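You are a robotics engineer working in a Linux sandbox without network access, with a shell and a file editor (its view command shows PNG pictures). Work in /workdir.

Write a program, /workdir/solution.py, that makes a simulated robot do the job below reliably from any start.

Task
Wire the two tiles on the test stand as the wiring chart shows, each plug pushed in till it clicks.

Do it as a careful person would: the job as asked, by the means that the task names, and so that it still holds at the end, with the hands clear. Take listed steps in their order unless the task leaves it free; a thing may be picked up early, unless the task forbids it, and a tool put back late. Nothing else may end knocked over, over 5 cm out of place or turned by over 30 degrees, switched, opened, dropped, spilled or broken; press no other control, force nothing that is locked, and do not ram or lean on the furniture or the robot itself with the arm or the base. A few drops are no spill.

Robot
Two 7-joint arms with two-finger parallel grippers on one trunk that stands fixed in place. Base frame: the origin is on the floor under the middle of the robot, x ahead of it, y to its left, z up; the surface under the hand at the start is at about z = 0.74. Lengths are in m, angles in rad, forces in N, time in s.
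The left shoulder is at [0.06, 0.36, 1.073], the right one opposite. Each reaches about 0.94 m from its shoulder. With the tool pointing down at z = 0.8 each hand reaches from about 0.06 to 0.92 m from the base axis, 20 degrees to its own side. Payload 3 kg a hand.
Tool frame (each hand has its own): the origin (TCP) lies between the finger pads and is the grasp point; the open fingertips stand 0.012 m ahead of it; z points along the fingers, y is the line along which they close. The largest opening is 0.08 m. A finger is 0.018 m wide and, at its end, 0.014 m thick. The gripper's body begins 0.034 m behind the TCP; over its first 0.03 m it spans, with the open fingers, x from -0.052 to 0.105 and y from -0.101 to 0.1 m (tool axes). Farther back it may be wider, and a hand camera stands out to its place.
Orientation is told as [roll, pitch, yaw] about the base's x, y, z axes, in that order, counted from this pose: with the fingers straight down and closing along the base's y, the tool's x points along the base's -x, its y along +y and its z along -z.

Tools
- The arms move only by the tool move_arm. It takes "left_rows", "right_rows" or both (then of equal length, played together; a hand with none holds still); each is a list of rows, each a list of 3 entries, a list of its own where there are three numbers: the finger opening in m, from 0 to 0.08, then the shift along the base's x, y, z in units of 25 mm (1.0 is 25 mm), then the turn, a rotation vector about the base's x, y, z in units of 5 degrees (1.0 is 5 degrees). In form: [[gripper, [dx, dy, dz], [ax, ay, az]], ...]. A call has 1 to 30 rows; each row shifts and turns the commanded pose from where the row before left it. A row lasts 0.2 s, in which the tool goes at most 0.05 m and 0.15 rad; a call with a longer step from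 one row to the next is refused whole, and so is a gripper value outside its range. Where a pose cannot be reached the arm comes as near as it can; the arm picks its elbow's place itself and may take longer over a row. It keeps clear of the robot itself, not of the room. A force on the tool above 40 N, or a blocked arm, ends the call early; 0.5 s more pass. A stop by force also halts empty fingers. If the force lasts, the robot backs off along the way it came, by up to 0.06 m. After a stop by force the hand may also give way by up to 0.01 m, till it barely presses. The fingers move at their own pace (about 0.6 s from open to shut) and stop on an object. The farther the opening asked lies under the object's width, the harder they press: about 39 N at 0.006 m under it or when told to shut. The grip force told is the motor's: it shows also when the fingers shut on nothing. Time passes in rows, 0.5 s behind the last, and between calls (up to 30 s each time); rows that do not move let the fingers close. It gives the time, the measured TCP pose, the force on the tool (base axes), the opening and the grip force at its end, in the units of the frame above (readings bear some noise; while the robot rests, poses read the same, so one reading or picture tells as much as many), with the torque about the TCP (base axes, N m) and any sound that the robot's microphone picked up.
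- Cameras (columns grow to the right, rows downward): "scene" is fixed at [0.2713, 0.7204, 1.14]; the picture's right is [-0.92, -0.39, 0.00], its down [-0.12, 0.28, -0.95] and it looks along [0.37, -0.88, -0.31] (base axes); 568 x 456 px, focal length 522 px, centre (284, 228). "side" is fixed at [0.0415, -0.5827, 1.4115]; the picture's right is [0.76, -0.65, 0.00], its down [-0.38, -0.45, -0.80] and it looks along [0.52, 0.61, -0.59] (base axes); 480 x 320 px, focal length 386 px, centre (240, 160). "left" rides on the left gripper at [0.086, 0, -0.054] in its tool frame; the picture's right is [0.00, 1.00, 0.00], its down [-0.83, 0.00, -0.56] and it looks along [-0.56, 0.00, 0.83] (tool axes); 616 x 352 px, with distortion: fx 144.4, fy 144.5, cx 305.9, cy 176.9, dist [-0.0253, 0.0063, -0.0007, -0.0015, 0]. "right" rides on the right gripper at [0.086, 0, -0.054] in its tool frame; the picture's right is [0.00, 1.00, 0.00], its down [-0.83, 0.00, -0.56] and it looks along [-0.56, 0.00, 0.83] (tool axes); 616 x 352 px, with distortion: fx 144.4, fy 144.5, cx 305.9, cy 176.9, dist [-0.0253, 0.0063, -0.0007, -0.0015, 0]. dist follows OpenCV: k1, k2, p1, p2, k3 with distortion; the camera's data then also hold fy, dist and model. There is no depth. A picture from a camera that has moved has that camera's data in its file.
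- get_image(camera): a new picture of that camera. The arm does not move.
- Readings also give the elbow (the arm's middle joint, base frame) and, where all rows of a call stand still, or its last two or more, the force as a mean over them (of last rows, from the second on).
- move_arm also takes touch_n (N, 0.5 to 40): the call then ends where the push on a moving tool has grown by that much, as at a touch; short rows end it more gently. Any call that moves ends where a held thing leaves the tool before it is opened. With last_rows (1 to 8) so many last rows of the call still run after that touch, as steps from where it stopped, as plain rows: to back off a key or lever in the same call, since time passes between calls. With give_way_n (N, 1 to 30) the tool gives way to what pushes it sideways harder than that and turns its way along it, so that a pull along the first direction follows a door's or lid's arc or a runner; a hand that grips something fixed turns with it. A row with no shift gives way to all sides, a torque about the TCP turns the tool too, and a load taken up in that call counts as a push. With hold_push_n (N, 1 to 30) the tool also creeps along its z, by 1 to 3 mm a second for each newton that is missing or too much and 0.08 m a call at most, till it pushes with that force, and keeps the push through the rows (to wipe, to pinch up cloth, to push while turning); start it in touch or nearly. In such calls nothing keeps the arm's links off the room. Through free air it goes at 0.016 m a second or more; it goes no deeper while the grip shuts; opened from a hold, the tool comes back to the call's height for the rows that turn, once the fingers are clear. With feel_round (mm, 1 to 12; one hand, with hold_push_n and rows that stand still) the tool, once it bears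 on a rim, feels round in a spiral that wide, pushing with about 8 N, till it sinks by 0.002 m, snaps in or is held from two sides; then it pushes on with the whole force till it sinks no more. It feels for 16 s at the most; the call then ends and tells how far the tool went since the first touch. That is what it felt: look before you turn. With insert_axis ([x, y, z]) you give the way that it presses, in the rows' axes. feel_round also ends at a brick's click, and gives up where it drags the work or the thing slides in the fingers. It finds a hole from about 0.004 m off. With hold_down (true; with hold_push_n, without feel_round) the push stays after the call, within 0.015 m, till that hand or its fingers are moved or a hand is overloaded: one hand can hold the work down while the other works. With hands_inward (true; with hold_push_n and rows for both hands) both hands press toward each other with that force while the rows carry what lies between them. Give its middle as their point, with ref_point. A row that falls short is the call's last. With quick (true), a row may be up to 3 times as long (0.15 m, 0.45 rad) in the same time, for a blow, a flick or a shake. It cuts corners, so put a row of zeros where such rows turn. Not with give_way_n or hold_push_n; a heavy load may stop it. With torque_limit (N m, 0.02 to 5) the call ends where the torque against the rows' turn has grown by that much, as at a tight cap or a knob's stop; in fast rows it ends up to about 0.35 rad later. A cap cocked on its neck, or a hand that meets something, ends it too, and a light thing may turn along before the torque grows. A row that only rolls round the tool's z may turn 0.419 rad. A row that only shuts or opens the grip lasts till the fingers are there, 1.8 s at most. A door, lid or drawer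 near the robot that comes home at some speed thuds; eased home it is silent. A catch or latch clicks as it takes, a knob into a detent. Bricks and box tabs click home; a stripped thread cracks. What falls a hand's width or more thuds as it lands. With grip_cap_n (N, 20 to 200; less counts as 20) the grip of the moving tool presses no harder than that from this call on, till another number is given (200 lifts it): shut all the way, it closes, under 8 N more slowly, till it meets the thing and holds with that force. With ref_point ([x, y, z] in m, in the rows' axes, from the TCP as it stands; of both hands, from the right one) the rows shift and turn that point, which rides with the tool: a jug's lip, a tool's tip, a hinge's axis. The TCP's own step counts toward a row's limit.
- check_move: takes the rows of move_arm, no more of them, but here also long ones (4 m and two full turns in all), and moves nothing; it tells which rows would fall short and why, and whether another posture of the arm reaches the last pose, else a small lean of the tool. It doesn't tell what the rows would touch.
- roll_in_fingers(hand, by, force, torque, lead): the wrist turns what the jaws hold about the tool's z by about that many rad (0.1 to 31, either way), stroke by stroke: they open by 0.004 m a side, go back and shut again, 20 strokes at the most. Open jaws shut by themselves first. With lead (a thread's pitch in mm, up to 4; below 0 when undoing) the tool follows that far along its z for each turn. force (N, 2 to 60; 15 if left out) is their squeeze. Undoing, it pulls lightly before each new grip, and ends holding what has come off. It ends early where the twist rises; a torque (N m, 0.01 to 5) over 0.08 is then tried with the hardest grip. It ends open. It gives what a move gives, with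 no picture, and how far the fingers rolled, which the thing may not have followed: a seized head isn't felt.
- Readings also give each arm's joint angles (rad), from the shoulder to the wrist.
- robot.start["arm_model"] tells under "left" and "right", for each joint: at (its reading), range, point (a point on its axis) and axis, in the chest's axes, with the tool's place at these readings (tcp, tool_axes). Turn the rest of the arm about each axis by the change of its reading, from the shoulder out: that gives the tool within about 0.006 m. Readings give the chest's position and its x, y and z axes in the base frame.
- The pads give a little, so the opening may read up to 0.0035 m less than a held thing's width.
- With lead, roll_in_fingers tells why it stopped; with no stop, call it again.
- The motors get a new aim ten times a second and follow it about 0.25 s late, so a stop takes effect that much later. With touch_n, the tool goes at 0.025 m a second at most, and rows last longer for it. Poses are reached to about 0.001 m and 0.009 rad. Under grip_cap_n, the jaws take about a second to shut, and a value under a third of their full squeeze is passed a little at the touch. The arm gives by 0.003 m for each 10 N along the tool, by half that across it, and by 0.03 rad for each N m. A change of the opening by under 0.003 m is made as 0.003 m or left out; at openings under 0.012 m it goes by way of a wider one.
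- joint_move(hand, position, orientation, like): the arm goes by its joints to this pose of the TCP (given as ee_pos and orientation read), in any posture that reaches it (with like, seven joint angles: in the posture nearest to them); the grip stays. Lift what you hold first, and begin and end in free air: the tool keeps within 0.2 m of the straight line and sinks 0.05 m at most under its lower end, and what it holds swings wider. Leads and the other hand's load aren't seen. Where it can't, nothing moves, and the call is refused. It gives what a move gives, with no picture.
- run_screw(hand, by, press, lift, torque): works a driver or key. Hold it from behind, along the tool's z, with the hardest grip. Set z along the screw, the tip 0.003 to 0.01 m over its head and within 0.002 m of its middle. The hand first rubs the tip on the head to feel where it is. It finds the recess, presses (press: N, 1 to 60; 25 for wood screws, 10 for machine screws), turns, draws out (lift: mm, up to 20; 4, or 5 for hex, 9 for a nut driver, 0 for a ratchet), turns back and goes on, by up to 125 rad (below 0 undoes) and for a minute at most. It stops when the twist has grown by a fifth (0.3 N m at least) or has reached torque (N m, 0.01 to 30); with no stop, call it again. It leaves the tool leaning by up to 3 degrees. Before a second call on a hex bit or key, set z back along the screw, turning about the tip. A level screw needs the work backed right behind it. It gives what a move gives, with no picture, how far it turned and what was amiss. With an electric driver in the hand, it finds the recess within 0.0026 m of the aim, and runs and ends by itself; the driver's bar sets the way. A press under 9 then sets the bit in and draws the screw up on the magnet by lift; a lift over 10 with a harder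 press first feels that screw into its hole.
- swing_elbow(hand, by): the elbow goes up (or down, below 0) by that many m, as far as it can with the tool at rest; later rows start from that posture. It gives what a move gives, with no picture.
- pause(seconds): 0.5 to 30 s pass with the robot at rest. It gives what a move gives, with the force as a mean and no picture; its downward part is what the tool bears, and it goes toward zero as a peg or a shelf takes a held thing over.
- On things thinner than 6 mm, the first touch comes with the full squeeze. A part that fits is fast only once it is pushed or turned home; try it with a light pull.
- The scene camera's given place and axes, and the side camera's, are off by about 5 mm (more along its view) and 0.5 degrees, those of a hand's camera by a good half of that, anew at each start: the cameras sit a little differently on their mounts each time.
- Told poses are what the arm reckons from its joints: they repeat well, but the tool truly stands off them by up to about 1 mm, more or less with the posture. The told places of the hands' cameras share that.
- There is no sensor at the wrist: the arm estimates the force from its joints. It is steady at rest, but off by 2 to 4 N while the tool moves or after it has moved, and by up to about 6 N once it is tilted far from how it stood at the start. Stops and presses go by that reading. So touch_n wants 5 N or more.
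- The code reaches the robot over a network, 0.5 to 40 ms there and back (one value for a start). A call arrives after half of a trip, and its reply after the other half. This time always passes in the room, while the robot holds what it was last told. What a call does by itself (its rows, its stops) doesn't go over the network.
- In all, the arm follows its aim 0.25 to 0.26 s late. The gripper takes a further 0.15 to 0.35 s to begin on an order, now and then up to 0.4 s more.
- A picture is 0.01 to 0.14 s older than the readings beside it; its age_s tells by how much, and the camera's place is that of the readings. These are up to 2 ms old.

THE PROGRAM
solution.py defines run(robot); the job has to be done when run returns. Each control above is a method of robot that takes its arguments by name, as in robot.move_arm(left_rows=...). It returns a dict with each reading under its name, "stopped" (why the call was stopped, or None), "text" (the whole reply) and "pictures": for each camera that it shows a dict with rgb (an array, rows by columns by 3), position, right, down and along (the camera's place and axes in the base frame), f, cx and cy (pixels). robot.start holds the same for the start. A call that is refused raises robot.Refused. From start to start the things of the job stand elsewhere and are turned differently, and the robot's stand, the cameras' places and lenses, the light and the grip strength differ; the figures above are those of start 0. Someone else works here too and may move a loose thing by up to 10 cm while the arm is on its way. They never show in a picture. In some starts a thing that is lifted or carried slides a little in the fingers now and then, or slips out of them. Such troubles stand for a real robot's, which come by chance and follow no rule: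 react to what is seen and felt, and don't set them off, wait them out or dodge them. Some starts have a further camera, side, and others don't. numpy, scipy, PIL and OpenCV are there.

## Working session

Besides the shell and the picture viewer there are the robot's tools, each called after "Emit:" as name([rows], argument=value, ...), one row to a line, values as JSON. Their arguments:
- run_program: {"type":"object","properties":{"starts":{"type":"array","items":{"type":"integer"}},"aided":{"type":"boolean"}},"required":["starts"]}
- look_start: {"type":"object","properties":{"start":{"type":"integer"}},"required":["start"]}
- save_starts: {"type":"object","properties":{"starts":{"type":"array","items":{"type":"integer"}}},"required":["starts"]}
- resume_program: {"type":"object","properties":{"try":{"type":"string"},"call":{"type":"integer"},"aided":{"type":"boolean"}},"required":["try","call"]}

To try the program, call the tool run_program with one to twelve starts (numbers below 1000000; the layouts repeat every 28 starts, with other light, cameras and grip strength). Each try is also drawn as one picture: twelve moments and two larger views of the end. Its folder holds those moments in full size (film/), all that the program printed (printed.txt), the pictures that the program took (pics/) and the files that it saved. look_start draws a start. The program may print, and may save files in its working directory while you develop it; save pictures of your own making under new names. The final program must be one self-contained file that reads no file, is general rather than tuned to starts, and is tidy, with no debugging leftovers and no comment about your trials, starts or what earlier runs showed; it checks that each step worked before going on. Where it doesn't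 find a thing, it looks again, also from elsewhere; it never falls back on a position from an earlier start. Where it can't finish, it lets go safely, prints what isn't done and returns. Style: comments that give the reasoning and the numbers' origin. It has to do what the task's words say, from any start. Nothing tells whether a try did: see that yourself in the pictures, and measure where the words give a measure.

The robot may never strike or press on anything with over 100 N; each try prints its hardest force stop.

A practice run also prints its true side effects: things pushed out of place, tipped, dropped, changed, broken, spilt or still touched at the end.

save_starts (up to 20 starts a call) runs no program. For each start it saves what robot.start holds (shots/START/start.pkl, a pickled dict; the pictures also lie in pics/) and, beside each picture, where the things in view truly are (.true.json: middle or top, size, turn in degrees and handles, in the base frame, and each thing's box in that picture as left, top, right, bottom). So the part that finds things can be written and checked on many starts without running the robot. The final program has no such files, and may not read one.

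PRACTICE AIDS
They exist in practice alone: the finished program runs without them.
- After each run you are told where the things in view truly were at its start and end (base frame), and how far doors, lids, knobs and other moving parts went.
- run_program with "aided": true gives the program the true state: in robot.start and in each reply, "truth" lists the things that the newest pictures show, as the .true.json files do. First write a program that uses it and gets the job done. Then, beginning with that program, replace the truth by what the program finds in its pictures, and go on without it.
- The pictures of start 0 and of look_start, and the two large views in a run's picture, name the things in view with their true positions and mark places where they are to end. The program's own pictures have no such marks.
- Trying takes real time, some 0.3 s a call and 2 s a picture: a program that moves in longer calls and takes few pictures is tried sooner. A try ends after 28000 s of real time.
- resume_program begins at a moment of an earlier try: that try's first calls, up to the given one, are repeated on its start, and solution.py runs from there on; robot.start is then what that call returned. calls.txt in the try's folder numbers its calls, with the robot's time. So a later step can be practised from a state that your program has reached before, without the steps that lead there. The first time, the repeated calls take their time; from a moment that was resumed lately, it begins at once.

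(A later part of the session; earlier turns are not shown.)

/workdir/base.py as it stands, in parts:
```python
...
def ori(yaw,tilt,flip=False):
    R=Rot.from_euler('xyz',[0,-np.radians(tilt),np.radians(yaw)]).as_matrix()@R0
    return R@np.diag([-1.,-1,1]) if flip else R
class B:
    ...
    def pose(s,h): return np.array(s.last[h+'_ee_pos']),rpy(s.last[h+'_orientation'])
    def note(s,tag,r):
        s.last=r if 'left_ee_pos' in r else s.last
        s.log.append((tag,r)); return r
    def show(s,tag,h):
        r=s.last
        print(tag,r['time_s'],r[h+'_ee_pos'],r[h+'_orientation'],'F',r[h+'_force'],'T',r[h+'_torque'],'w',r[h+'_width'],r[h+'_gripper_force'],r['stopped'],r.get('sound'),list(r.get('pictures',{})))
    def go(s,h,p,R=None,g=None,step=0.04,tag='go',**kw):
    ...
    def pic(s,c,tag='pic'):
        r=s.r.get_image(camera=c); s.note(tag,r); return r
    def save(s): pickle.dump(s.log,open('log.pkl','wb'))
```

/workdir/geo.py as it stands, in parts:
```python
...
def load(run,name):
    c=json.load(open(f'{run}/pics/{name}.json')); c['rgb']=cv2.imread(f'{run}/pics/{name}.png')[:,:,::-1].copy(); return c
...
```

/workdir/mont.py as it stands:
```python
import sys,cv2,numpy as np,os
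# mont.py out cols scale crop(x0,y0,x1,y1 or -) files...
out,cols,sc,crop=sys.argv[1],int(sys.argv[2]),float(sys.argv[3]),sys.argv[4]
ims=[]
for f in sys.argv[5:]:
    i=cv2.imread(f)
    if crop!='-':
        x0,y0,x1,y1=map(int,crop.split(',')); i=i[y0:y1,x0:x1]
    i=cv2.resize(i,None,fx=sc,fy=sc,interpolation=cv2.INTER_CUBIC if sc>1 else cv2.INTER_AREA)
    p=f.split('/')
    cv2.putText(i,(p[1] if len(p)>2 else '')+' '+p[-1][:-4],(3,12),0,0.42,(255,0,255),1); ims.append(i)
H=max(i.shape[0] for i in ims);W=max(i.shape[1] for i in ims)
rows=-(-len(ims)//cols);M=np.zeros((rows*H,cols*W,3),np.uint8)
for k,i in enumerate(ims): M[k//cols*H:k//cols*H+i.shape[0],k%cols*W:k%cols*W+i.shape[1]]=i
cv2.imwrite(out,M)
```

View /workdir/v/m.png

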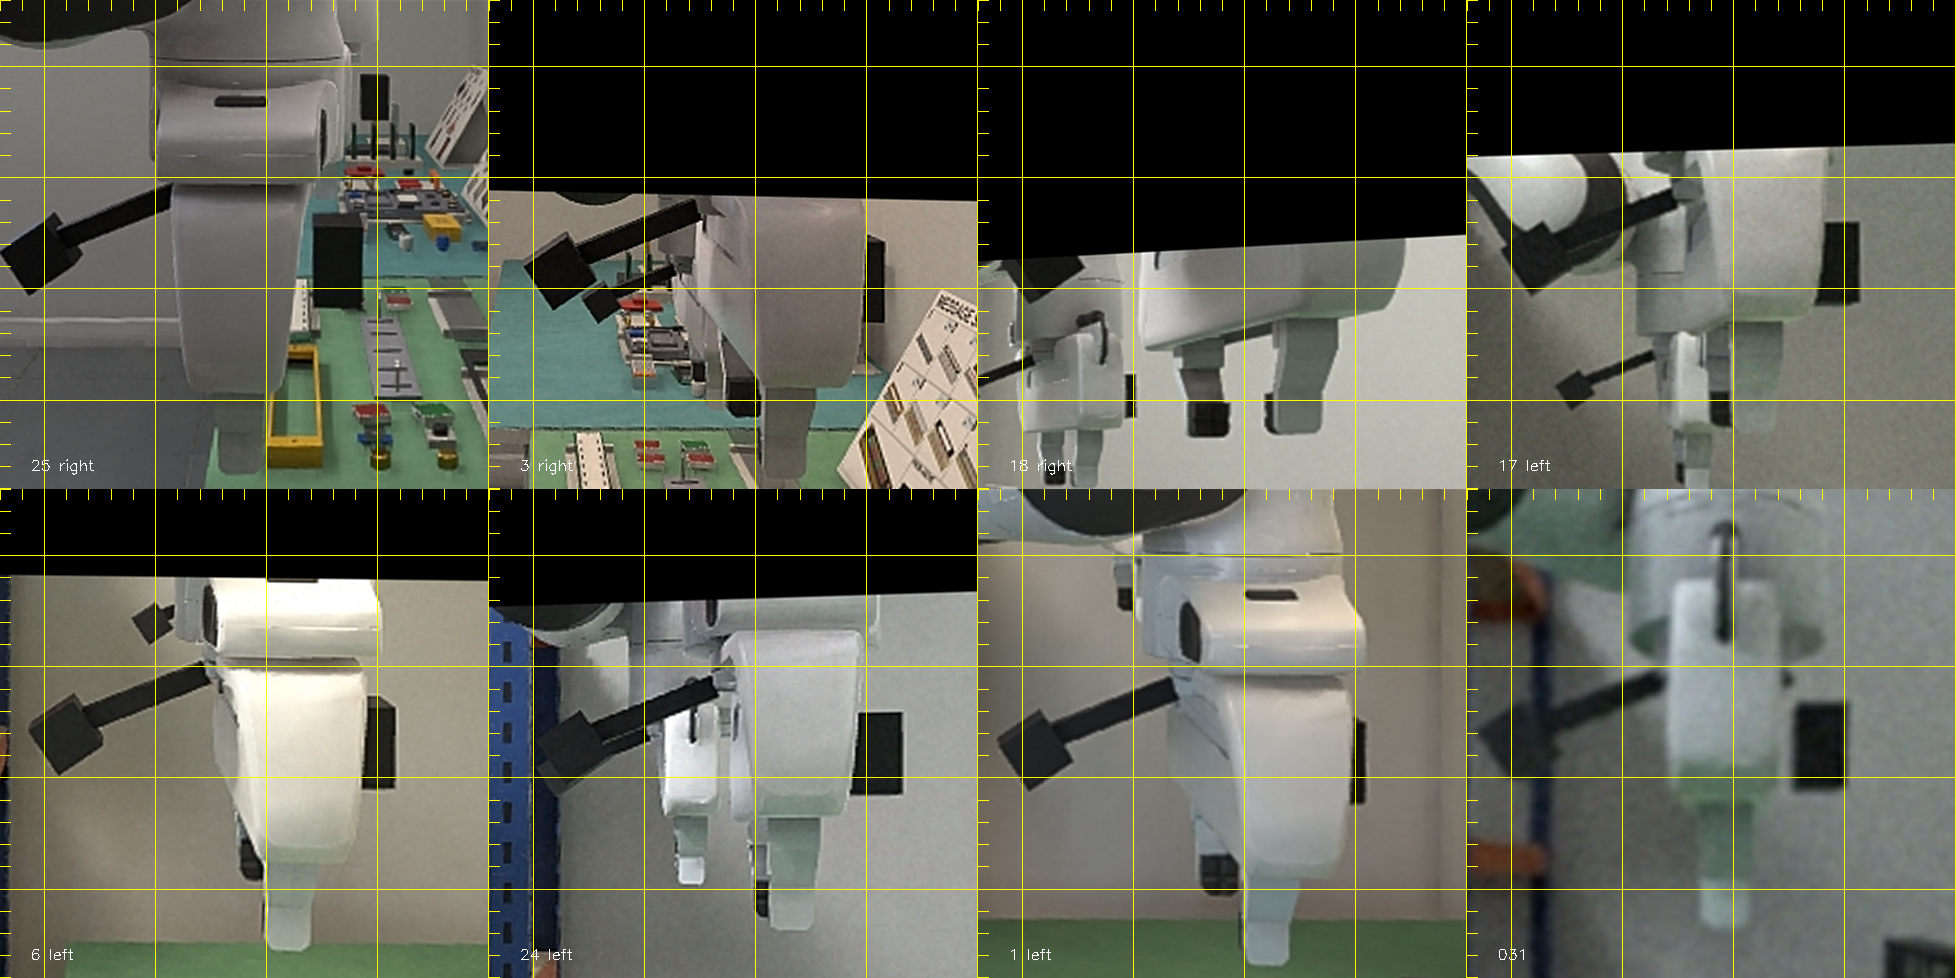

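```bash
cd /workdir; cat base.py > solution.py; cat >> solution.py <<'E'
def hd(y): y=np.radians(y); return np.array([np.cos(y),np.sin(y),0])
def run(robot):
    b=B(robot); h='right'; T=23
    sy=-7; n=hd(sy); r=hd(sy-90); face=np.array([0.731,-0.058,0.801])-n*0.0395
    b.go('left',[0.45,0.42,1.1],ori(0,0))
    for p,y,u,w,nose in (((0.585,-0.282),22,0.0445,0.014,0.010),((0.597,-0.152),-4,0.098,0.016,0.012)):
        p=np.array([*p,0.7555])-hd(y)*0.003
        b.go(h,p+[0,0,0.06],ori(y,T),g=0.035); b.pic(h)
        b.go(h,p,ori(y,T),step=0.015); b.pic(h)
        rr=b.note('shut',robot.move_arm(right_rows=[[0.0,[0,0,0],[0,0,0]]])); b.g[h]=0; b.show('shut',h); b.pic(h); b.pic('scene')
        b.go(h,p+[0,0,0.06],step=0.02); b.pic(h)
        s=face+r*u+[0,0,0.0085]
        b.go(h,s-n*0.045,ori(sy,T),step=0.03); b.pic(h); b.pic('scene')
        b.go(h,s-n*(0.017+nose+0.003),ori(sy,T)); b.pic(h)
        for i in range(12):
            rr=b.note('push',robot.move_arm(right_rows=[[0.0,(n*0.002/0.025).tolist(),[0,0,0]]])); b.show('push',h)
            p1=b.pose(h)[0]-s; print('   ',p1@n,p1@r,p1[2],[l for l in rr['text'].split('\n') if not l.startswith(('left','right','chest','time'))])
            if np.array(rr['right_force'])@n<-30 or rr['stopped']: break
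        b.pic(h); b.pic('scene')
        b.note('open',robot.move_arm(right_rows=[[0.028,[0,0,0],[0,0,0]]])); b.g[h]=0.028; b.show('open',h)
        b.go(h,b.pose(h)[0]+[0,0,0.05]-n*0.03); b.pic(h)
        b.go(h,b.pose(h)[0]+[0,0,0.08]-n*0.05,ori(sy,0)); b.pic(h); rr=b.pic('scene')
        for t in rr['truth']: print(t)
    b.save()
E
```

```text
(no output)
```

Emit:
run_program(starts=[0], aided=true)

```text
start 0: the program ran to its end; ended at 42 s after 68 calls; force stops 0; side effects: none; picture: runs/005_start0/film.png
truly, at the start (base frame, m): power lead middle [0.429, 0.149, 0.743]; power plug middle [0.491, 0.235, 0.747], turned -63.0 degrees; power plug middle [0.535, 0.149, 0.747], turned -63.0 degrees; data lead middle [0.515, 0.081, 0.743]; data plug middle [0.609, 0.141, 0.747], turned -88.0 degrees; data plug middle [0.612, 0.045, 0.747], turned -88.0 degrees; data lead middle [0.504, -0.097, 0.743]; data plug middle [0.604, -0.056, 0.747], turned -94.0 degrees; data plug middle [0.597, -0.152, 0.747], turned -94.0 degrees; power lead middle [0.516, -0.362, 0.743]; power plug middle [0.585, -0.282, 0.747], turned -68.0 degrees; power plug middle [0.621, -0.371, 0.747], turned -68.0 degrees; tile test stand middle [0.731, -0.058, 0.801], turned -97.0 degrees; thumb nut middle [0.52, 0.418, 0.747], turned -90.0 degrees; thumb nut middle [0.59, 0.418, 0.747], turned -90.0 degrees
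truly, at the end (base frame, m): power lead middle [0.429, 0.149, 0.743]; power plug middle [0.491, 0.235, 0.747], turned -63.0 degrees; power plug middle [0.535, 0.149, 0.747], turned -63.0 degrees; data lead middle [0.515, 0.081, 0.743]; data plug middle [0.609, 0.141, 0.747], turned -88.0 degrees; data plug middle [0.612, 0.045, 0.747], turned -88.0 degrees; data lead middle [0.544, -0.109, 0.76]; data plug middle [0.604, -0.056, 0.747], turned -94.0 degrees; data plug middle [0.663, -0.148, 0.802], turned -97.0 degrees; power lead middle [0.575, -0.178, 0.765]; power plug middle [0.668, -0.094, 0.801], turned -97.0 degrees; power plug middle [0.615, -0.326, 0.747], turned -153.0 degrees; tile test stand middle [0.731, -0.058, 0.801], turned -97.0 degrees; thumb nut middle [0.52, 0.418, 0.747], turned -90.0 degrees; controller card middle [0.518, 0.48, 0.747], turned -90.0 degrees; buzzer middle [0.59, 0.48, 0.753], turned -90.0 degrees
 [-0.005, -0.003, -0.121] F [0.0, 0.9, 0.1] T [-0.12, 0.02, -0.08] w 0.0281 0.0 None None []
{'name': 'power lead', 'centre': [0.429, 0.149, 0.743], 'corners': [[0.515, 0.139, 0.747], [0.472, 0.225, 0.747], [0.377, 0.164, 0.742], [0.41, 0.099, 0.742]], 'top_z': 0.747}
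{'name': 'power plug', 'centre': [0.491, 0.235, 0.747], 'size': [0.014, 0.014, 0.048], 'yaw': -63.0, 'tilt': 90, 'foot_top_z': [0.74, 0.754]}
{'name': 'power plug', 'centre': [0.535, 0.149, 0.747], 'size': [0.014, 0.014, 0.048], 'yaw': -63.0, 'tilt': 90, 'foot_top_z': [0.74, 0.754]}
{'name': 'data lead', 'centre': [0.515, 0.081, 0.743], 'corners': [[0.588, 0.045, 0.747], [0.585, 0.141, 0.747], [0.473, 0.106, 0.742], [0.48, 0.034, 0.742]], 'top_z': 0.747}
{'name': 'data plug', 'centre': [0.609, 0.141, 0.747], 'size': [0.016, 0.014, 0.051], 'yaw': -88.0, 'tilt': 90, 'foot_top_z': [0.74, 0.754]}
{'name': 'data plug', 'centre': [0.612, 0.045, 0.747], 'size': [0.016, 0.014, 0.051], 'yaw': -88.0, 'tilt': 90, 'foot_top_z': [0.74, 0.754]}
{'name': 'data lead', 'centre': [0.544, -0.109, 0.76], 'corners': [[0.64, -0.145, 0.802], [0.58, -0.054, 0.747], [0.493, -0.07, 0.742], [0.506, -0.134, 0.749]], 'top_z': 0.802}
{'name': 'data plug', 'centre': [0.604, -0.056, 0.747], 'size': [0.016, 0.014, 0.051], 'yaw': -94.0, 'tilt': 90, 'foot_top_z': [0.74, 0.754]}
{'name': 'data plug', 'centre': [0.663, -0.148, 0.802], 'size': [0.016, 0.014, 0.051], 'yaw': -97.0, 'tilt': 90, 'foot_top_z': [0.795, 0.809]}
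{'name': 'power lead', 'centre': [0.575, -0.178, 0.765], 'corners': [[0.647, -0.092, 0.8], [0.566, -0.111, 0.78], [0.553, -0.227, 0.745], [0.605, -0.306, 0.747]], 'top_z': 0.8}
{'name': 'power plug', 'centre': [0.668, -0.094, 0.801], 'size': [0.014, 0.014, 0.048], 'yaw': -97.0, 'tilt': 93, 'foot_top_z': [0.792, 0.81]}
{'name': 'power plug', 'centre': [0.615, -0.326, 0.747], 'size': [0.014, 0.014, 0.048], 'yaw': -153.0, 'tilt': 90, 'foot_top_z': [0.738, 0.756]}
{'name': 'tile test stand', 'centre': [0.731, -0.058, 0.801], 'size': [0.5, 0.085, 0.122], 'yaw': -97.0, 'tilt': 0, 'foot_top_z': [0.74, 0.862]}
{'name': 'thumb nut', 'centre': [0.52, 0.418, 0.747], 'size': [0.022, 0.022, 0.015], 'yaw': -90.0, 'tilt': 0, 'foot_top_z': [0.74, 0.755]}
{'name': 'controller card', 'centre': [0.518, 0.48, 0.747], 'size': [0.02, 0.038, 0.014], 'yaw': -90.0, 'tilt': 0, 'foot_top_z': [0.74, 0.754]}
{'name': 'buzzer', 'centre': [0.59, 0.48, 0.753], 'size': [0.018, 0.018, 0.015], 'yaw': -90.0, 'tilt': 0, 'foot_top_z': [0.745, 0.76]}
```

```bash
cd /workdir; grep -v "^{" runs/005_start0/printed.txt | cut -c1-190;  P=runs/005_start0/pics; ls $P/*.png | wc -l; python3 mont.py v/m.png 4 1.3 130,90,490,300 $(ls $P/*right.png | tail -n +2)
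```

```text
go 1.8 [0.45, 0.4201, 1.0999] [-0.003, 0.0, -0.002] F [0.8, -2.0, 0.3] T [0.26, -0.04, -0.02] w 0.0801 0.2 None None []
go 4.0 [0.5826, -0.2833, 0.815] [0.005, -0.398, 0.38] F [-1.0, 0.0, 0.4] T [-0.07, 0.08, 0.02] w 0.0346 0.1 None None []
go 5.3 [0.5821, -0.2824, 0.7559] [-0.004, -0.407, 0.386] F [-1.5, -1.3, 1.5] T [0.14, -0.11, 0.04] w 0.0346 0.0 None None []
shut 6.5 [0.5823, -0.2823, 0.7557] [-0.004, -0.407, 0.386] F [-1.0, -1.4, 1.1] T [0.13, 0.02, -0.01] w 0.0125 38.9 None None []
go 7.6 [0.5821, -0.2839, 0.8149] [-0.003, -0.405, 0.385] F [-0.6, 0.4, 0.6] T [-0.05, 0.06, 0.01] w 0.0125 39.0 None None []
go 9.5 [0.6418, -0.0918, 0.8099] [-0.002, -0.405, -0.118] F [-1.5, -1.5, 0.7] T [0.09, -0.01, 0.05] w 0.0125 39.6 None None []
go 10.4 [0.6564, -0.094, 0.8091] [0.003, -0.399, -0.12] F [-2.9, 0.0, 0.0] T [-0.1, -0.16, 0.17] w 0.0125 38.9 None None []
push 11.2 [0.6582, -0.0937, 0.809] [0.005, -0.397, -0.12] F [-2.6, 0.3, 0.7] T [-0.07, 0.08, 0.11] w 0.0127 39.7 None None []
    -0.02840662427992455 -0.0001940141865100587 -0.0004999999999999449 []
push 11.9 [0.6595, -0.0937, 0.8088] [0.003, -0.397, -0.122] F [-5.9, 0.2, 0.8] T [-0.15, 0.1, 0.07] w 0.0127 39.3 None None []
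    -0.027116314282790863 -0.0003524443329367461 -0.0007000000000000339 []
push 12.6 [0.6604, -0.0941, 0.8088] [0.003, -0.396, -0.12] F [-9.3, 1.4, 2.2] T [-0.11, 0.03, 0.0] w 0.0127 39.0 None None []
    -0.026174275008951604 -6.51082813448541e-05 -0.0007000000000000339 []
push 13.3 [0.6616, -0.094, 0.809] [0.003, -0.396, -0.12] F [-12.8, 0.7, 3.2] T [-0.13, -0.07, -0.04] w 0.0127 39.7 None None []
    -0.02499540656132255 -0.0003106061085951632 -0.0004999999999999449 []
push 14.0 [0.6621, -0.094, 0.809] [0.003, -0.394, -0.122] F [-17.1, -0.5, 3.8] T [-0.07, -0.02, -0.06] w 0.0127 39.1 None None []
    -0.024499133485501833 -0.0003715407802977438 -0.0004999999999999449 []
push 14.7 [0.6625, -0.0942, 0.8091] [0.002, -0.393, -0.12] F [-19.9, -0.2, 4.7] T [-0.11, 0.02, -0.03] w 0.0127 38.8 None None []
    -0.02407774115616432 -0.00022177928733152708 -0.00039999999999995595 []
push 15.4 [0.663, -0.0942, 0.8091] [0.002, -0.389, -0.12] F [-25.2, -0.6, 5.9] T [-0.13, 0.06, -0.1] w 0.0127 38.8 None None []
    -0.023581468080343605 -0.0002827139590341077 -0.00039999999999995595 []
push 16.1 [0.6653, -0.0946, 0.8089] [0.0, -0.385, -0.121] F [-22.0, -0.2, 2.7] T [-0.21, 0.19, -0.19] w 0.0127 38.9 None None []
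    -0.021249864194206537 -0.0001659949882094164 -0.0006000000000000449 []
push 16.9 [0.6668, -0.0946, 0.8089] [0.0, -0.385, -0.122] F [-25.5, -1.3, 4.5] T [-0.21, 0.19, -0.15] w 0.0127 39.1 None None []
    -0.019761044966744606 -0.0003487990033171309 -0.0006000000000000449 ['heard: snap']
push 17.6 [0.6668, -0.0947, 0.809] [0.0, -0.382, -0.121] F [-29.5, -0.2, 5.5] T [-0.21, 0.25, -0.16] w 0.0127 38.8 None None []
    -0.01974885803240409 -0.0002495443881529959 -0.0004999999999999449 []
push 18.4 [0.6669, -0.0946, 0.809] [-0.002, -0.381, -0.121] F [-36.6, -1.4, 8.1] T [-0.18, 0.33, -0.22] w 0.0127 39.2 None None []
    -0.019661790351580374 -0.0003609859376576577 -0.0004999999999999449 []
open 20.2 [0.667, -0.0946, 0.8092] [-0.003, -0.379, -0.122] F [-2.2, 1.0, 2.0] T [-0.21, -0.04, 0.0] w 0.0278 0.0 None None []
go 21.1 [0.6483, -0.0934, 0.8589] [-0.002, -0.398, -0.122] F [-0.8, -0.3, -0.4] T [0.05, 0.09, 0.09] w 0.0278 0.1 None None []
go 22.4 [0.5986, -0.086, 0.9393] [0.002, 0.0, -0.121] F [0.5, 0.1, -0.2] T [0.01, 0.13, -0.05] w 0.0278 0.0 None None []
go 23.9 [0.5947, -0.1526, 0.8149] [0.0, -0.403, -0.075] F [-0.2, 0.3, 0.9] T [-0.07, 0.11, 0.06] w 0.0348 0.1 None None []
go 25.2 [0.594, -0.1506, 0.7556] [-0.002, -0.401, -0.064] F [-0.5, -0.1, 2.1] T [-0.02, 0.16, 0.04] w 0.0348 0.0 None None []
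shut 26.4 [0.5941, -0.1508, 0.7552] [-0.002, -0.401, -0.064] F [-0.9, -0.4, 2.6] T [0.08, 0.13, -0.05] w 0.0151 39.0 None None []
go 27.7 [0.5939, -0.152, 0.8161] [-0.002, -0.401, -0.064] F [-0.5, 0.7, -1.3] T [-0.06, -0.06, -0.07] w 0.0151 39.3 None None []
go 28.6 [0.6356, -0.1453, 0.8095] [-0.002, -0.398, -0.122] F [-1.5, 0.1, -0.4] T [-0.04, -0.1, 0.0] w 0.0151 38.7 None None []
go 29.4 [0.6473, -0.1465, 0.8096] [0.004, -0.407, -0.124] F [-1.9, -0.5, -1.3] T [-0.05, -0.11, 0.1] w 0.0151 39.0 None None []
push 30.1 [0.6488, -0.1468, 0.8096] [0.002, -0.407, -0.126] F [-3.3, -2.2, -1.3] T [-0.15, -0.15, -0.06] w 0.0151 38.9 None None []
    -0.03126529597053951 0.00015575829365251003 9.999999999998899e-05 []
push 30.8 [0.6503, -0.1472, 0.8096] [0.002, -0.405, -0.124] F [-6.6, -1.6, 0.3] T [-0.07, -0.11, -0.05] w 0.0151 38.8 None None []
    -0.02972772900571552 0.00036997273920130817 9.999999999998899e-05 []
push 31.6 [0.6512, -0.1472, 0.8096] [0.002, -0.405, -0.124] F [-8.3, -1.6, 0.6] T [-0.17, -0.08, 0.01] w 0.0151 39.1 None None []
    -0.02883443746923832 0.00026029033013667374 9.999999999998899e-05 []
push 32.3 [0.6537, -0.1475, 0.8097] [0.002, -0.405, -0.126] F [-8.2, -2.5, -0.1] T [-0.19, -0.12, -0.08] w 0.0151 39.0 None None []
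    -0.02631651128711352 0.00025338081711620325 0.00019999999999997797 []
push 33.0 [0.6543, -0.1478, 0.8096] [0.002, -0.403, -0.124] F [-11.5, -1.0, 0.7] T [-0.19, -0.09, -0.15] w 0.0151 39.6 None None []
    -0.02568442279310714 0.0004780230565655007 9.999999999998899e-05 []
push 33.7 [0.6552, -0.1477, 0.8098] [0.002, -0.401, -0.125] F [-16.7, -2.0, 1.5] T [-0.16, -0.11, -0.19] w 0.0151 38.6 None None []
    -0.024803318190970456 0.0002690860323367454 0.00029999999999996696 []
push 34.4 [0.6557, -0.1477, 0.8098] [0.0, -0.4, -0.125] F [-20.6, -3.1, 3.2] T [-0.17, -0.13, -0.22] w 0.0151 39.2 None None []
    -0.02430704511514985 0.0002081513606341787 0.00029999999999996696 []
push 35.1 [0.6561, -0.1478, 0.8098] [0.0, -0.398, -0.125] F [-23.6, -3.6, 4.9] T [-0.21, -0.1, -0.23] w 0.0151 39.2 None None []
    -0.02389783972015274 0.0002586582384362327 0.00029999999999996696 []
push 35.8 [0.6605, -0.1482, 0.8098] [0.0, -0.4, -0.124] F [-18.7, -1.6, 5.3] T [-0.12, -0.05, 0.01] w 0.0151 39.3 None None []
    -0.019481888915568905 0.00011945158811012929 0.00029999999999996696 ['heard: snap']
push 36.5 [0.6606, -0.1481, 0.8099] [0.0, -0.396, -0.125] F [-25.3, -2.4, 6.5] T [-0.1, 0.02, -0.1] w 0.0151 38.4 None None []
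    -0.019394821234745296 8.010038605494658e-06 0.00039999999999995595 []
push 37.3 [0.6606, -0.1481, 0.81] [0.0, -0.394, -0.125] F [-28.8, -2.0, 7.1] T [-0.1, 0.06, -0.13] w 0.0151 39.0 None None []
    -0.019394821234745296 8.010038605494658e-06 0.000500000000000056 []
push 38.0 [0.6607, -0.1481, 0.81] [-0.001, -0.391, -0.125] F [-35.5, -2.7, 9.1] T [-0.08, 0.09, -0.12] w 0.0151 38.8 None None []
    -0.019295566619581175 -4.176895735018688e-06 0.000500000000000056 []
open 39.8 [0.6607, -0.1481, 0.81] [-0.001, -0.389, -0.125] F [-2.6, 0.2, 1.1] T [-0.08, -0.11, 0.11] w 0.0281 0.2 None None []
go 40.7 [0.6419, -0.1447, 0.859] [0.007, -0.403, -0.127] F [-1.0, -0.4, 0.6] T [0.02, 0.06, 0.02] w 0.0281 0.0 None None []
go 42.0 [0.5921, -0.1393, 0.9391] [-0.005, -0.003, -0.121] F [0.0, 0.9, 0.1] T [-0.12, 0.02, -0.08] w 0.0281 0.0 None None []
30
```

View /workdir/v/m.png

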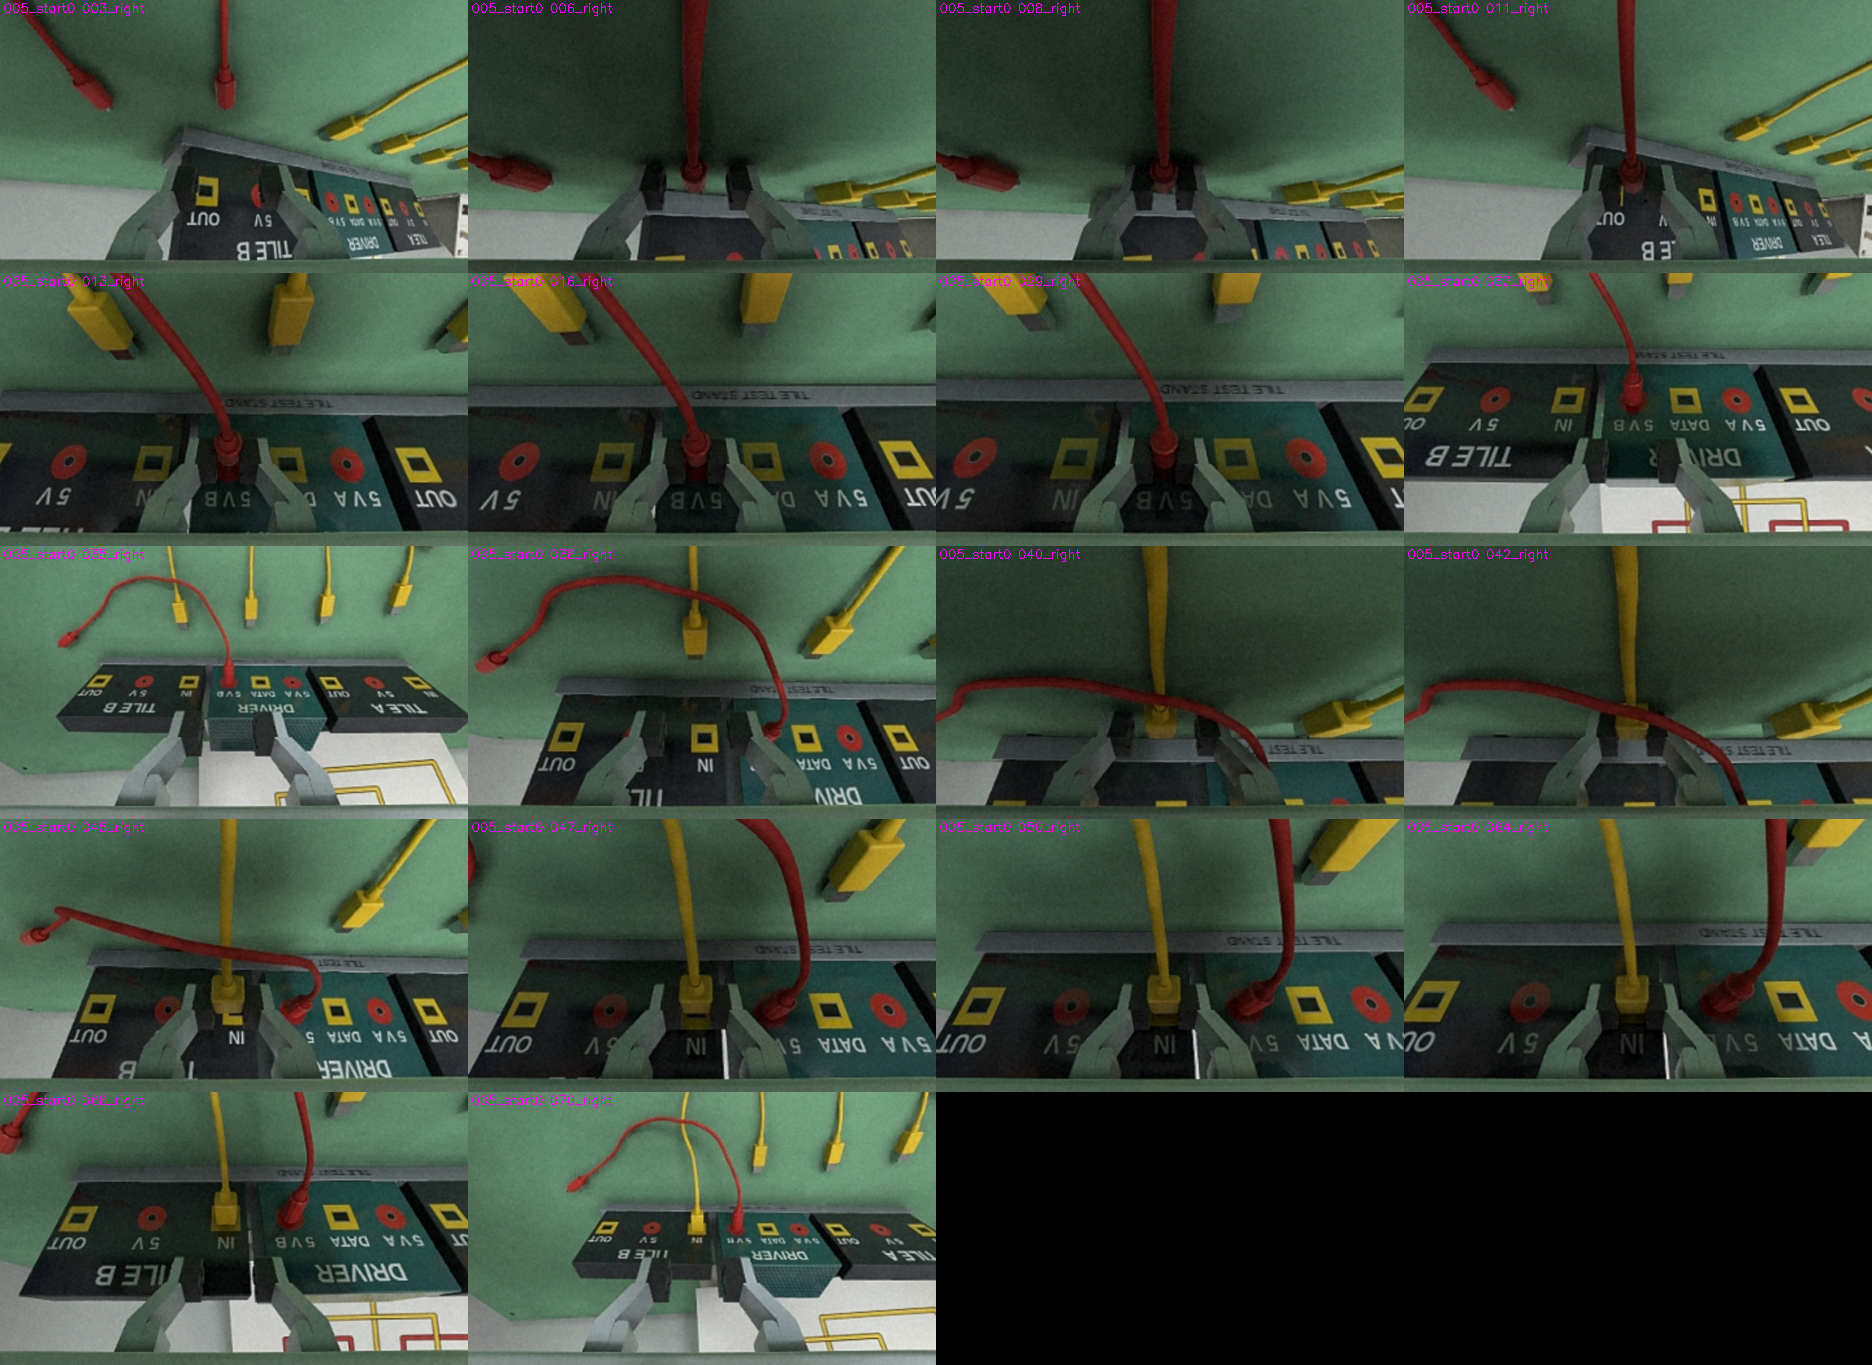

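```bash
cd /workdir; P=runs/005_start0/pics; python3 mont.py v/m.png 4 1.2 80,130,480,420 $(ls $P/*scene.png | tail -n +2); python3 - <<'E'
import pickle
L=pickle.load(open('/workdir/runs/005_start0/log.pkl','rb'))
for t,r in L:
    if 'snap' in r['text']: print(r['text'],[k for k in r]); break
E
```

```text
time_s: 16.9
left_ee_pos: [0.4494, 0.4199, 1.1002]
left_orientation: [0.0, 0.0, 0.0]
left_force: [3.3, -1.1, -0.4]
left_torque: [0.14, 0.44, 0.21]
left_width: 0.0801
left_gripper_force: 0.1
left_joint angles: [0.016, -0.499, -0.15, 2.489, -0.079, 1.148, -0.086]
left_elbow: [-0.02, 0.3739, 1.3892]
right_ee_pos: [0.6668, -0.0946, 0.8089]
right_orientation: [0.0, -0.385, -0.122]
right_force: [-25.5, -1.3, 4.5]
right_torque: [-0.21, 0.19, -0.15]
right_width: 0.0127
right_gripper_force: 39.1
right_joint angles: [1.044, 0.789, -0.578, 1.957, 0.576, 0.236, 0.248]
right_elbow: [0.2362, -0.1471, 1.2461]
right joints allow a turn about the tool's z of: [2.094, -5.061]
chest position: [-0.0005, -0.0002, 1.0729]
chest axes: [[1.0, 0.0, 0.0006], [0.0, 1.0, 0.0], [-0.0006, 0.0, 1.0]]
heard: snap ['stopped', 'text', 'time_s', 'left_ee_pos', 'left_orientation', 'left_force', 'left_torque', 'left_width', 'left_gripper_force', 'left_joint angles', 'left_elbow', 'right_ee_pos', 'right_orientation', 'right_force', 'right_torque', 'right_width', 'right_gripper_force', 'right_joint angles', 'right_elbow', "right joints allow a turn about the tool's z of", 'chest position', 'chest axes', 'heard', 'truth', 'pictures']
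```

View /workdir/v/m.png

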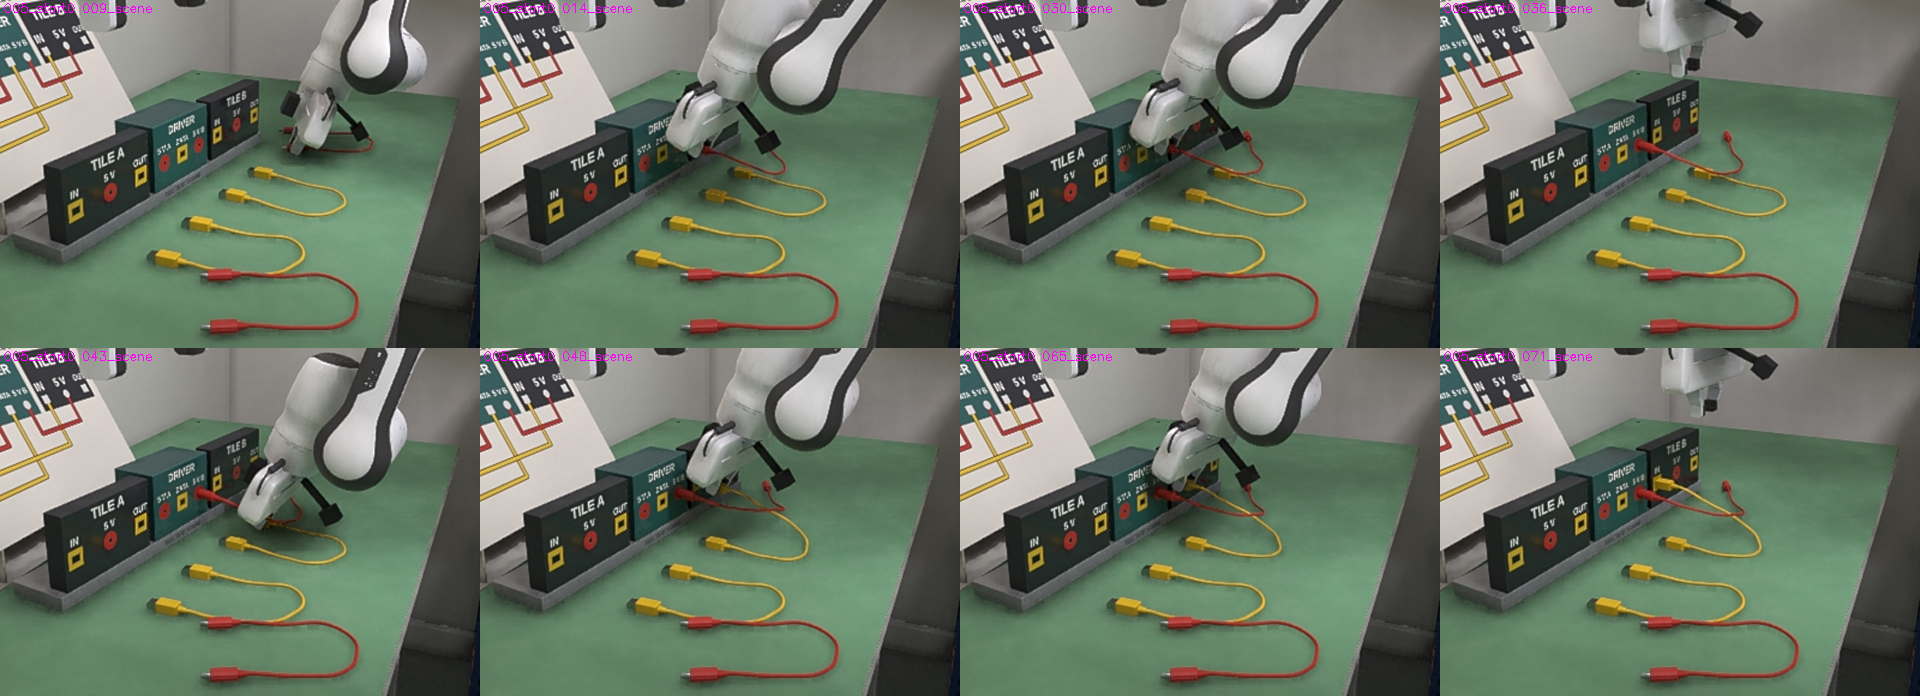

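```bash
cd /workdir; cat base.py > solution.py; cat >> solution.py <<'E'
def hd(y): y=np.radians(y); return np.array([np.cos(y),np.sin(y),0])
U=dict(AIN=-0.222,A5=-0.16,AOUT=-0.098,D5A=-0.0445,DATA=0,D5B=0.0445,BIN=0.098,B5=0.16)
def run(robot):
    b=B(robot); T=23
    b.show=lambda *a:None
    park={'left':[0.42,0.42,1.08],'right':[0.42,-0.42,1.08]}
    def still(h,k=2): return b.note('still',robot.move_arm(**{h+'_rows':[[b.g[h],[0,0,0],[0,0,0]]]*k}))
    b.go('left',park['left'],ori(0,0))
    b.go('right',[0.5,-0.05,0.98],ori(0,10)); still('right'); tr=b.pic('right','survey')['truth']
    st=[t for t in tr if 'stand' in t['name']][0]
    sy=st['yaw']+90; n=hd(sy); r=hd(sy-90); face=np.array(st['centre'])-n*0.0395
    def loc(p): p=np.array(p)-face; return np.round([p@r,-p@n,p[2]+face[2]],3)
    for h,sg in(('right',1),('left',-1)):
        b.go(h,face+r*sg*0.08-n*0.12+[0,0,0.12],ori(sy,T))
        for u,d,z,y,t in((0.08,0.08,0.03,0,23),(0.08,0.09,0.06,30,23),(0.08,0.09,0.06,-30,23),(0.0,0.05,0.02,0,23),(0.16,0.05,0.02,0,23),(0.08,0.06,0.08,0,0),(0.08,0.07,0.06,0,40)):
            b.go(h,face+r*sg*u-n*d+[0,0,z],ori(sy+y,t)); 
            if u==0.16: b.pic(h,'early')
            still(h); b.pic(h,'cal')
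        b.go(h,b.pose(h)[0]+[0,0,0.08]); b.go(h,park[h],ori(0,0))
    cur=['left']
    def leads():
        b.pic('scene'); tr=b.pic(cur[0],'look')['truth']; out=[]
        for t in tr:
            if t['name'].endswith('lead'): out.append([t['name'],[]])
            elif t['name'].endswith('plug'): out[-1][1].append(t)
        return out
    L=leads()
    for l in L: print(l[0],[(loc(p['centre']),p['yaw']+90-sy,p['tilt']) for p in l[1]])
    idx=lambda nm:sorted([i for i,l in enumerate(L) if l[0].startswith(nm)],key=lambda i:loc(L[i][1][0]['centre'])[0]+loc(L[i][1][1]['centre'])[0])
    Y,Rr=idx('data'),idx('power')
    for i,ss in((Y[0],('AIN','DATA')),(Y[1],('AOUT','BIN')),(Rr[0],('A5','D5A')),(Rr[1],('D5B','B5'))):
        js=sorted((0,1),key=lambda j:loc(L[i][1][j]['centre'])[0])
        jobs=list(zip(js,ss))
        mv=[U[s]-loc(L[i][1][j]['centre'])[0] for j,s in jobs]
        if L[i][0].startswith('data'):
            if abs(mv[1])<abs(mv[0]): jobs=jobs[::-1]
        elif sum(mv)>0: jobs=jobs[::-1]
        for j,s in jobs:
            t=L[i][1][j]; y=(t['yaw']+90+180)%360-180; p=np.array(t['centre']); tgt=face+r*U[s]+[0,0,0.0085]
            h='left' if p[1]+tgt[1]>0 else 'right'
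            if h!=cur[0]: b.go(cur[0],park[cur[0]],ori(0,0)); cur[0]=h
            print('==',s,h,loc(p),y-sy,t['tilt'])
            p=p+[0,0,0.0085]-hd(y)*0.003
            b.go(h,p+[0,0,0.13],ori(y,T),g=0.028); b.pic(h,'above')
            b.go(h,p+[0,0,0.05]); b.pic(h,'near')
            rr=b.go(h,p,ori(y,T),step=0.01,touch_n=15); print('  down',rr['stopped'],b.pose(h)[0]-p,rr[h+'_force'])
            b.g[h]=0; rr=still(h,1); print('  w',rr[h+'_width'])
            b.go(h,p+[0,0,0.085],step=0.02); b.pic(h,'held')
            b.go(h,tgt-n*0.045+[0,0,0.03],ori(sy,T),step=0.02)
            rr=b.go(h,tgt-n*0.036,ori(sy,T),step=0.02); b.pic(h,'front'); print('  F',rr[h+'_force'],rr[h+'_width'],rr[h+'_joint angles'])
            rr=b.note('feel',robot.move_arm(**{h+'_rows':[[0,[0,0,0],[0,0,0]]]*3},hold_push_n=32,feel_round=4,insert_axis=n.tolist()))
            print('  feel',rr['time_s'],loc(b.pose(h)[0])-[U[s],0,0],rr[h+'_force'],rr['stopped'],[l for l in rr['text'].split('\n') if not l.startswith(('left','right','chest','time'))])
            b.g[h]=0.026; still(h,1)
            b.go(h,b.pose(h)[0]+[0,0,0.05]-n*0.02)
            b.go(h,face+r*U[s]*0.5-n*0.1+[0,0,0.16],ori(sy,0))
            L2=leads()
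            if len(L2)==4 and all(len(l[1])==2 for l in L2): L=L2
            else: print('  not all seen')
            print('  ',[(loc(p['centre']).tolist(),p['yaw']+90-sy,p['tilt']) for p in L[i][1]])
    for l in L: print(l[0],[(loc(p['centre']),p['yaw']+90-sy,p['tilt']) for p in l[1]])
    b.save()
E
cp solution.py aided1.py
```

```text
(no output)
```

Emit:
run_program(starts=[0], aided=true)

```text
start 0: the program crashed; ended at 69 s after 68 calls; force stops 0; side effects: test lead a is still touched; picture: runs/006_start0/film.png
truly, at the start (base frame, m): power lead middle [0.429, 0.149, 0.743]; power plug middle [0.491, 0.235, 0.747], turned -63.0 degrees; power plug middle [0.535, 0.149, 0.747], turned -63.0 degrees; data lead middle [0.515, 0.081, 0.743]; data plug middle [0.609, 0.141, 0.747], turned -88.0 degrees; data plug middle [0.612, 0.045, 0.747], turned -88.0 degrees; data lead middle [0.504, -0.097, 0.743]; data plug middle [0.604, -0.056, 0.747], turned -94.0 degrees; data plug middle [0.597, -0.152, 0.747], turned -94.0 degrees; power lead middle [0.516, -0.362, 0.743]; power plug middle [0.585, -0.282, 0.747], turned -68.0 degrees; power plug middle [0.621, -0.371, 0.747], turned -68.0 degrees; tile test stand middle [0.731, -0.058, 0.801], turned -97.0 degrees; thumb nut middle [0.52, 0.418, 0.747], turned -90.0 degrees; thumb nut middle [0.59, 0.418, 0.747], turned -90.0 degrees
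truly, at the end (base frame, m): power lead middle [0.429, 0.149, 0.743]; power plug middle [0.491, 0.235, 0.747], turned -63.0 degrees; power plug middle [0.535, 0.149, 0.747], turned -63.0 degrees; data lead middle [0.565, 0.144, 0.764]; data plug middle [0.685, 0.171, 0.8], turned -97.0 degrees; data plug middle [0.618, 0.051, 0.747], turned -125.0 degrees; data lead middle [0.504, -0.097, 0.743]; data plug middle [0.604, -0.056, 0.747], turned -94.0 degrees; data plug middle [0.597, -0.152, 0.747], turned -94.0 degrees; power lead middle [0.516, -0.362, 0.743]; power plug middle [0.585, -0.282, 0.747], turned -68.0 degrees; power plug middle [0.621, -0.371, 0.747], turned -68.0 degrees; tile test stand middle [0.731, -0.058, 0.801], turned -97.0 degrees; wiring chart middle [0.925, 0.041, 0.898], turned -89.0 degrees; thumb nut middle [0.59, 0.418, 0.747], turned -90.0 degrees; thumb nut middle [0.52, 0.418, 0.747], turned -90.0 degrees
power lead [(array([-0.262,  0.234,  0.747]), 34.0, 90), (array([-0.182,  0.18 ,  0.747]), 34.0, 90)]
data lead [(array([-0.183,  0.106,  0.747]), 9.0, 90), (array([-0.088,  0.091,  0.747]), 9.0, 90)]
data lead [(array([0.013, 0.087, 0.747]), 3.0, 90), (array([0.11 , 0.082, 0.747]), 3.0, 90)]
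power lead [(array([0.24 , 0.078, 0.747]), 29.0, 90), (array([0.324, 0.032, 0.747]), 29.0, 90)]
== AIN left [-0.183  0.106  0.747] 9.0 90
  down None [-4.01827519e-04  4.69849011e-06  1.00000000e-04] [0.3, 0.2, -1.7]
  w 0.0151
  F [0.1, -0.8, -1.3] 0.0151 [0.33, 0.632, -0.072, 2.061, -0.351, 0.058, 0.503]
Traceback (most recent call last):
  File "solution.py", line 81, in run
    rr=b.note('feel',robot.move_arm(**{h+'_rows':[[0,[0,0,0],[0,0,0]]]*3},hold_push_n=32,feel_round=4,insert_axis=n.tolist()))
                     ~~~~~~~~~~~~~~^^^^^^^^^^^^^^^^^^^^^^^^^^^^^^^^^^^^^^^^^^^^^^^^^^^^^^^^^^^^^^^^^^^^^^^^^^^^^^^^^^^^^^^^^^
Refused: 32 is not a number from 1 to 30
```

```bash
cd /workdir; sed -i 's/hold_push_n=32/hold_push_n=30/' solution.py; cp solution.py aided1.py
```

```text
(no output)
```

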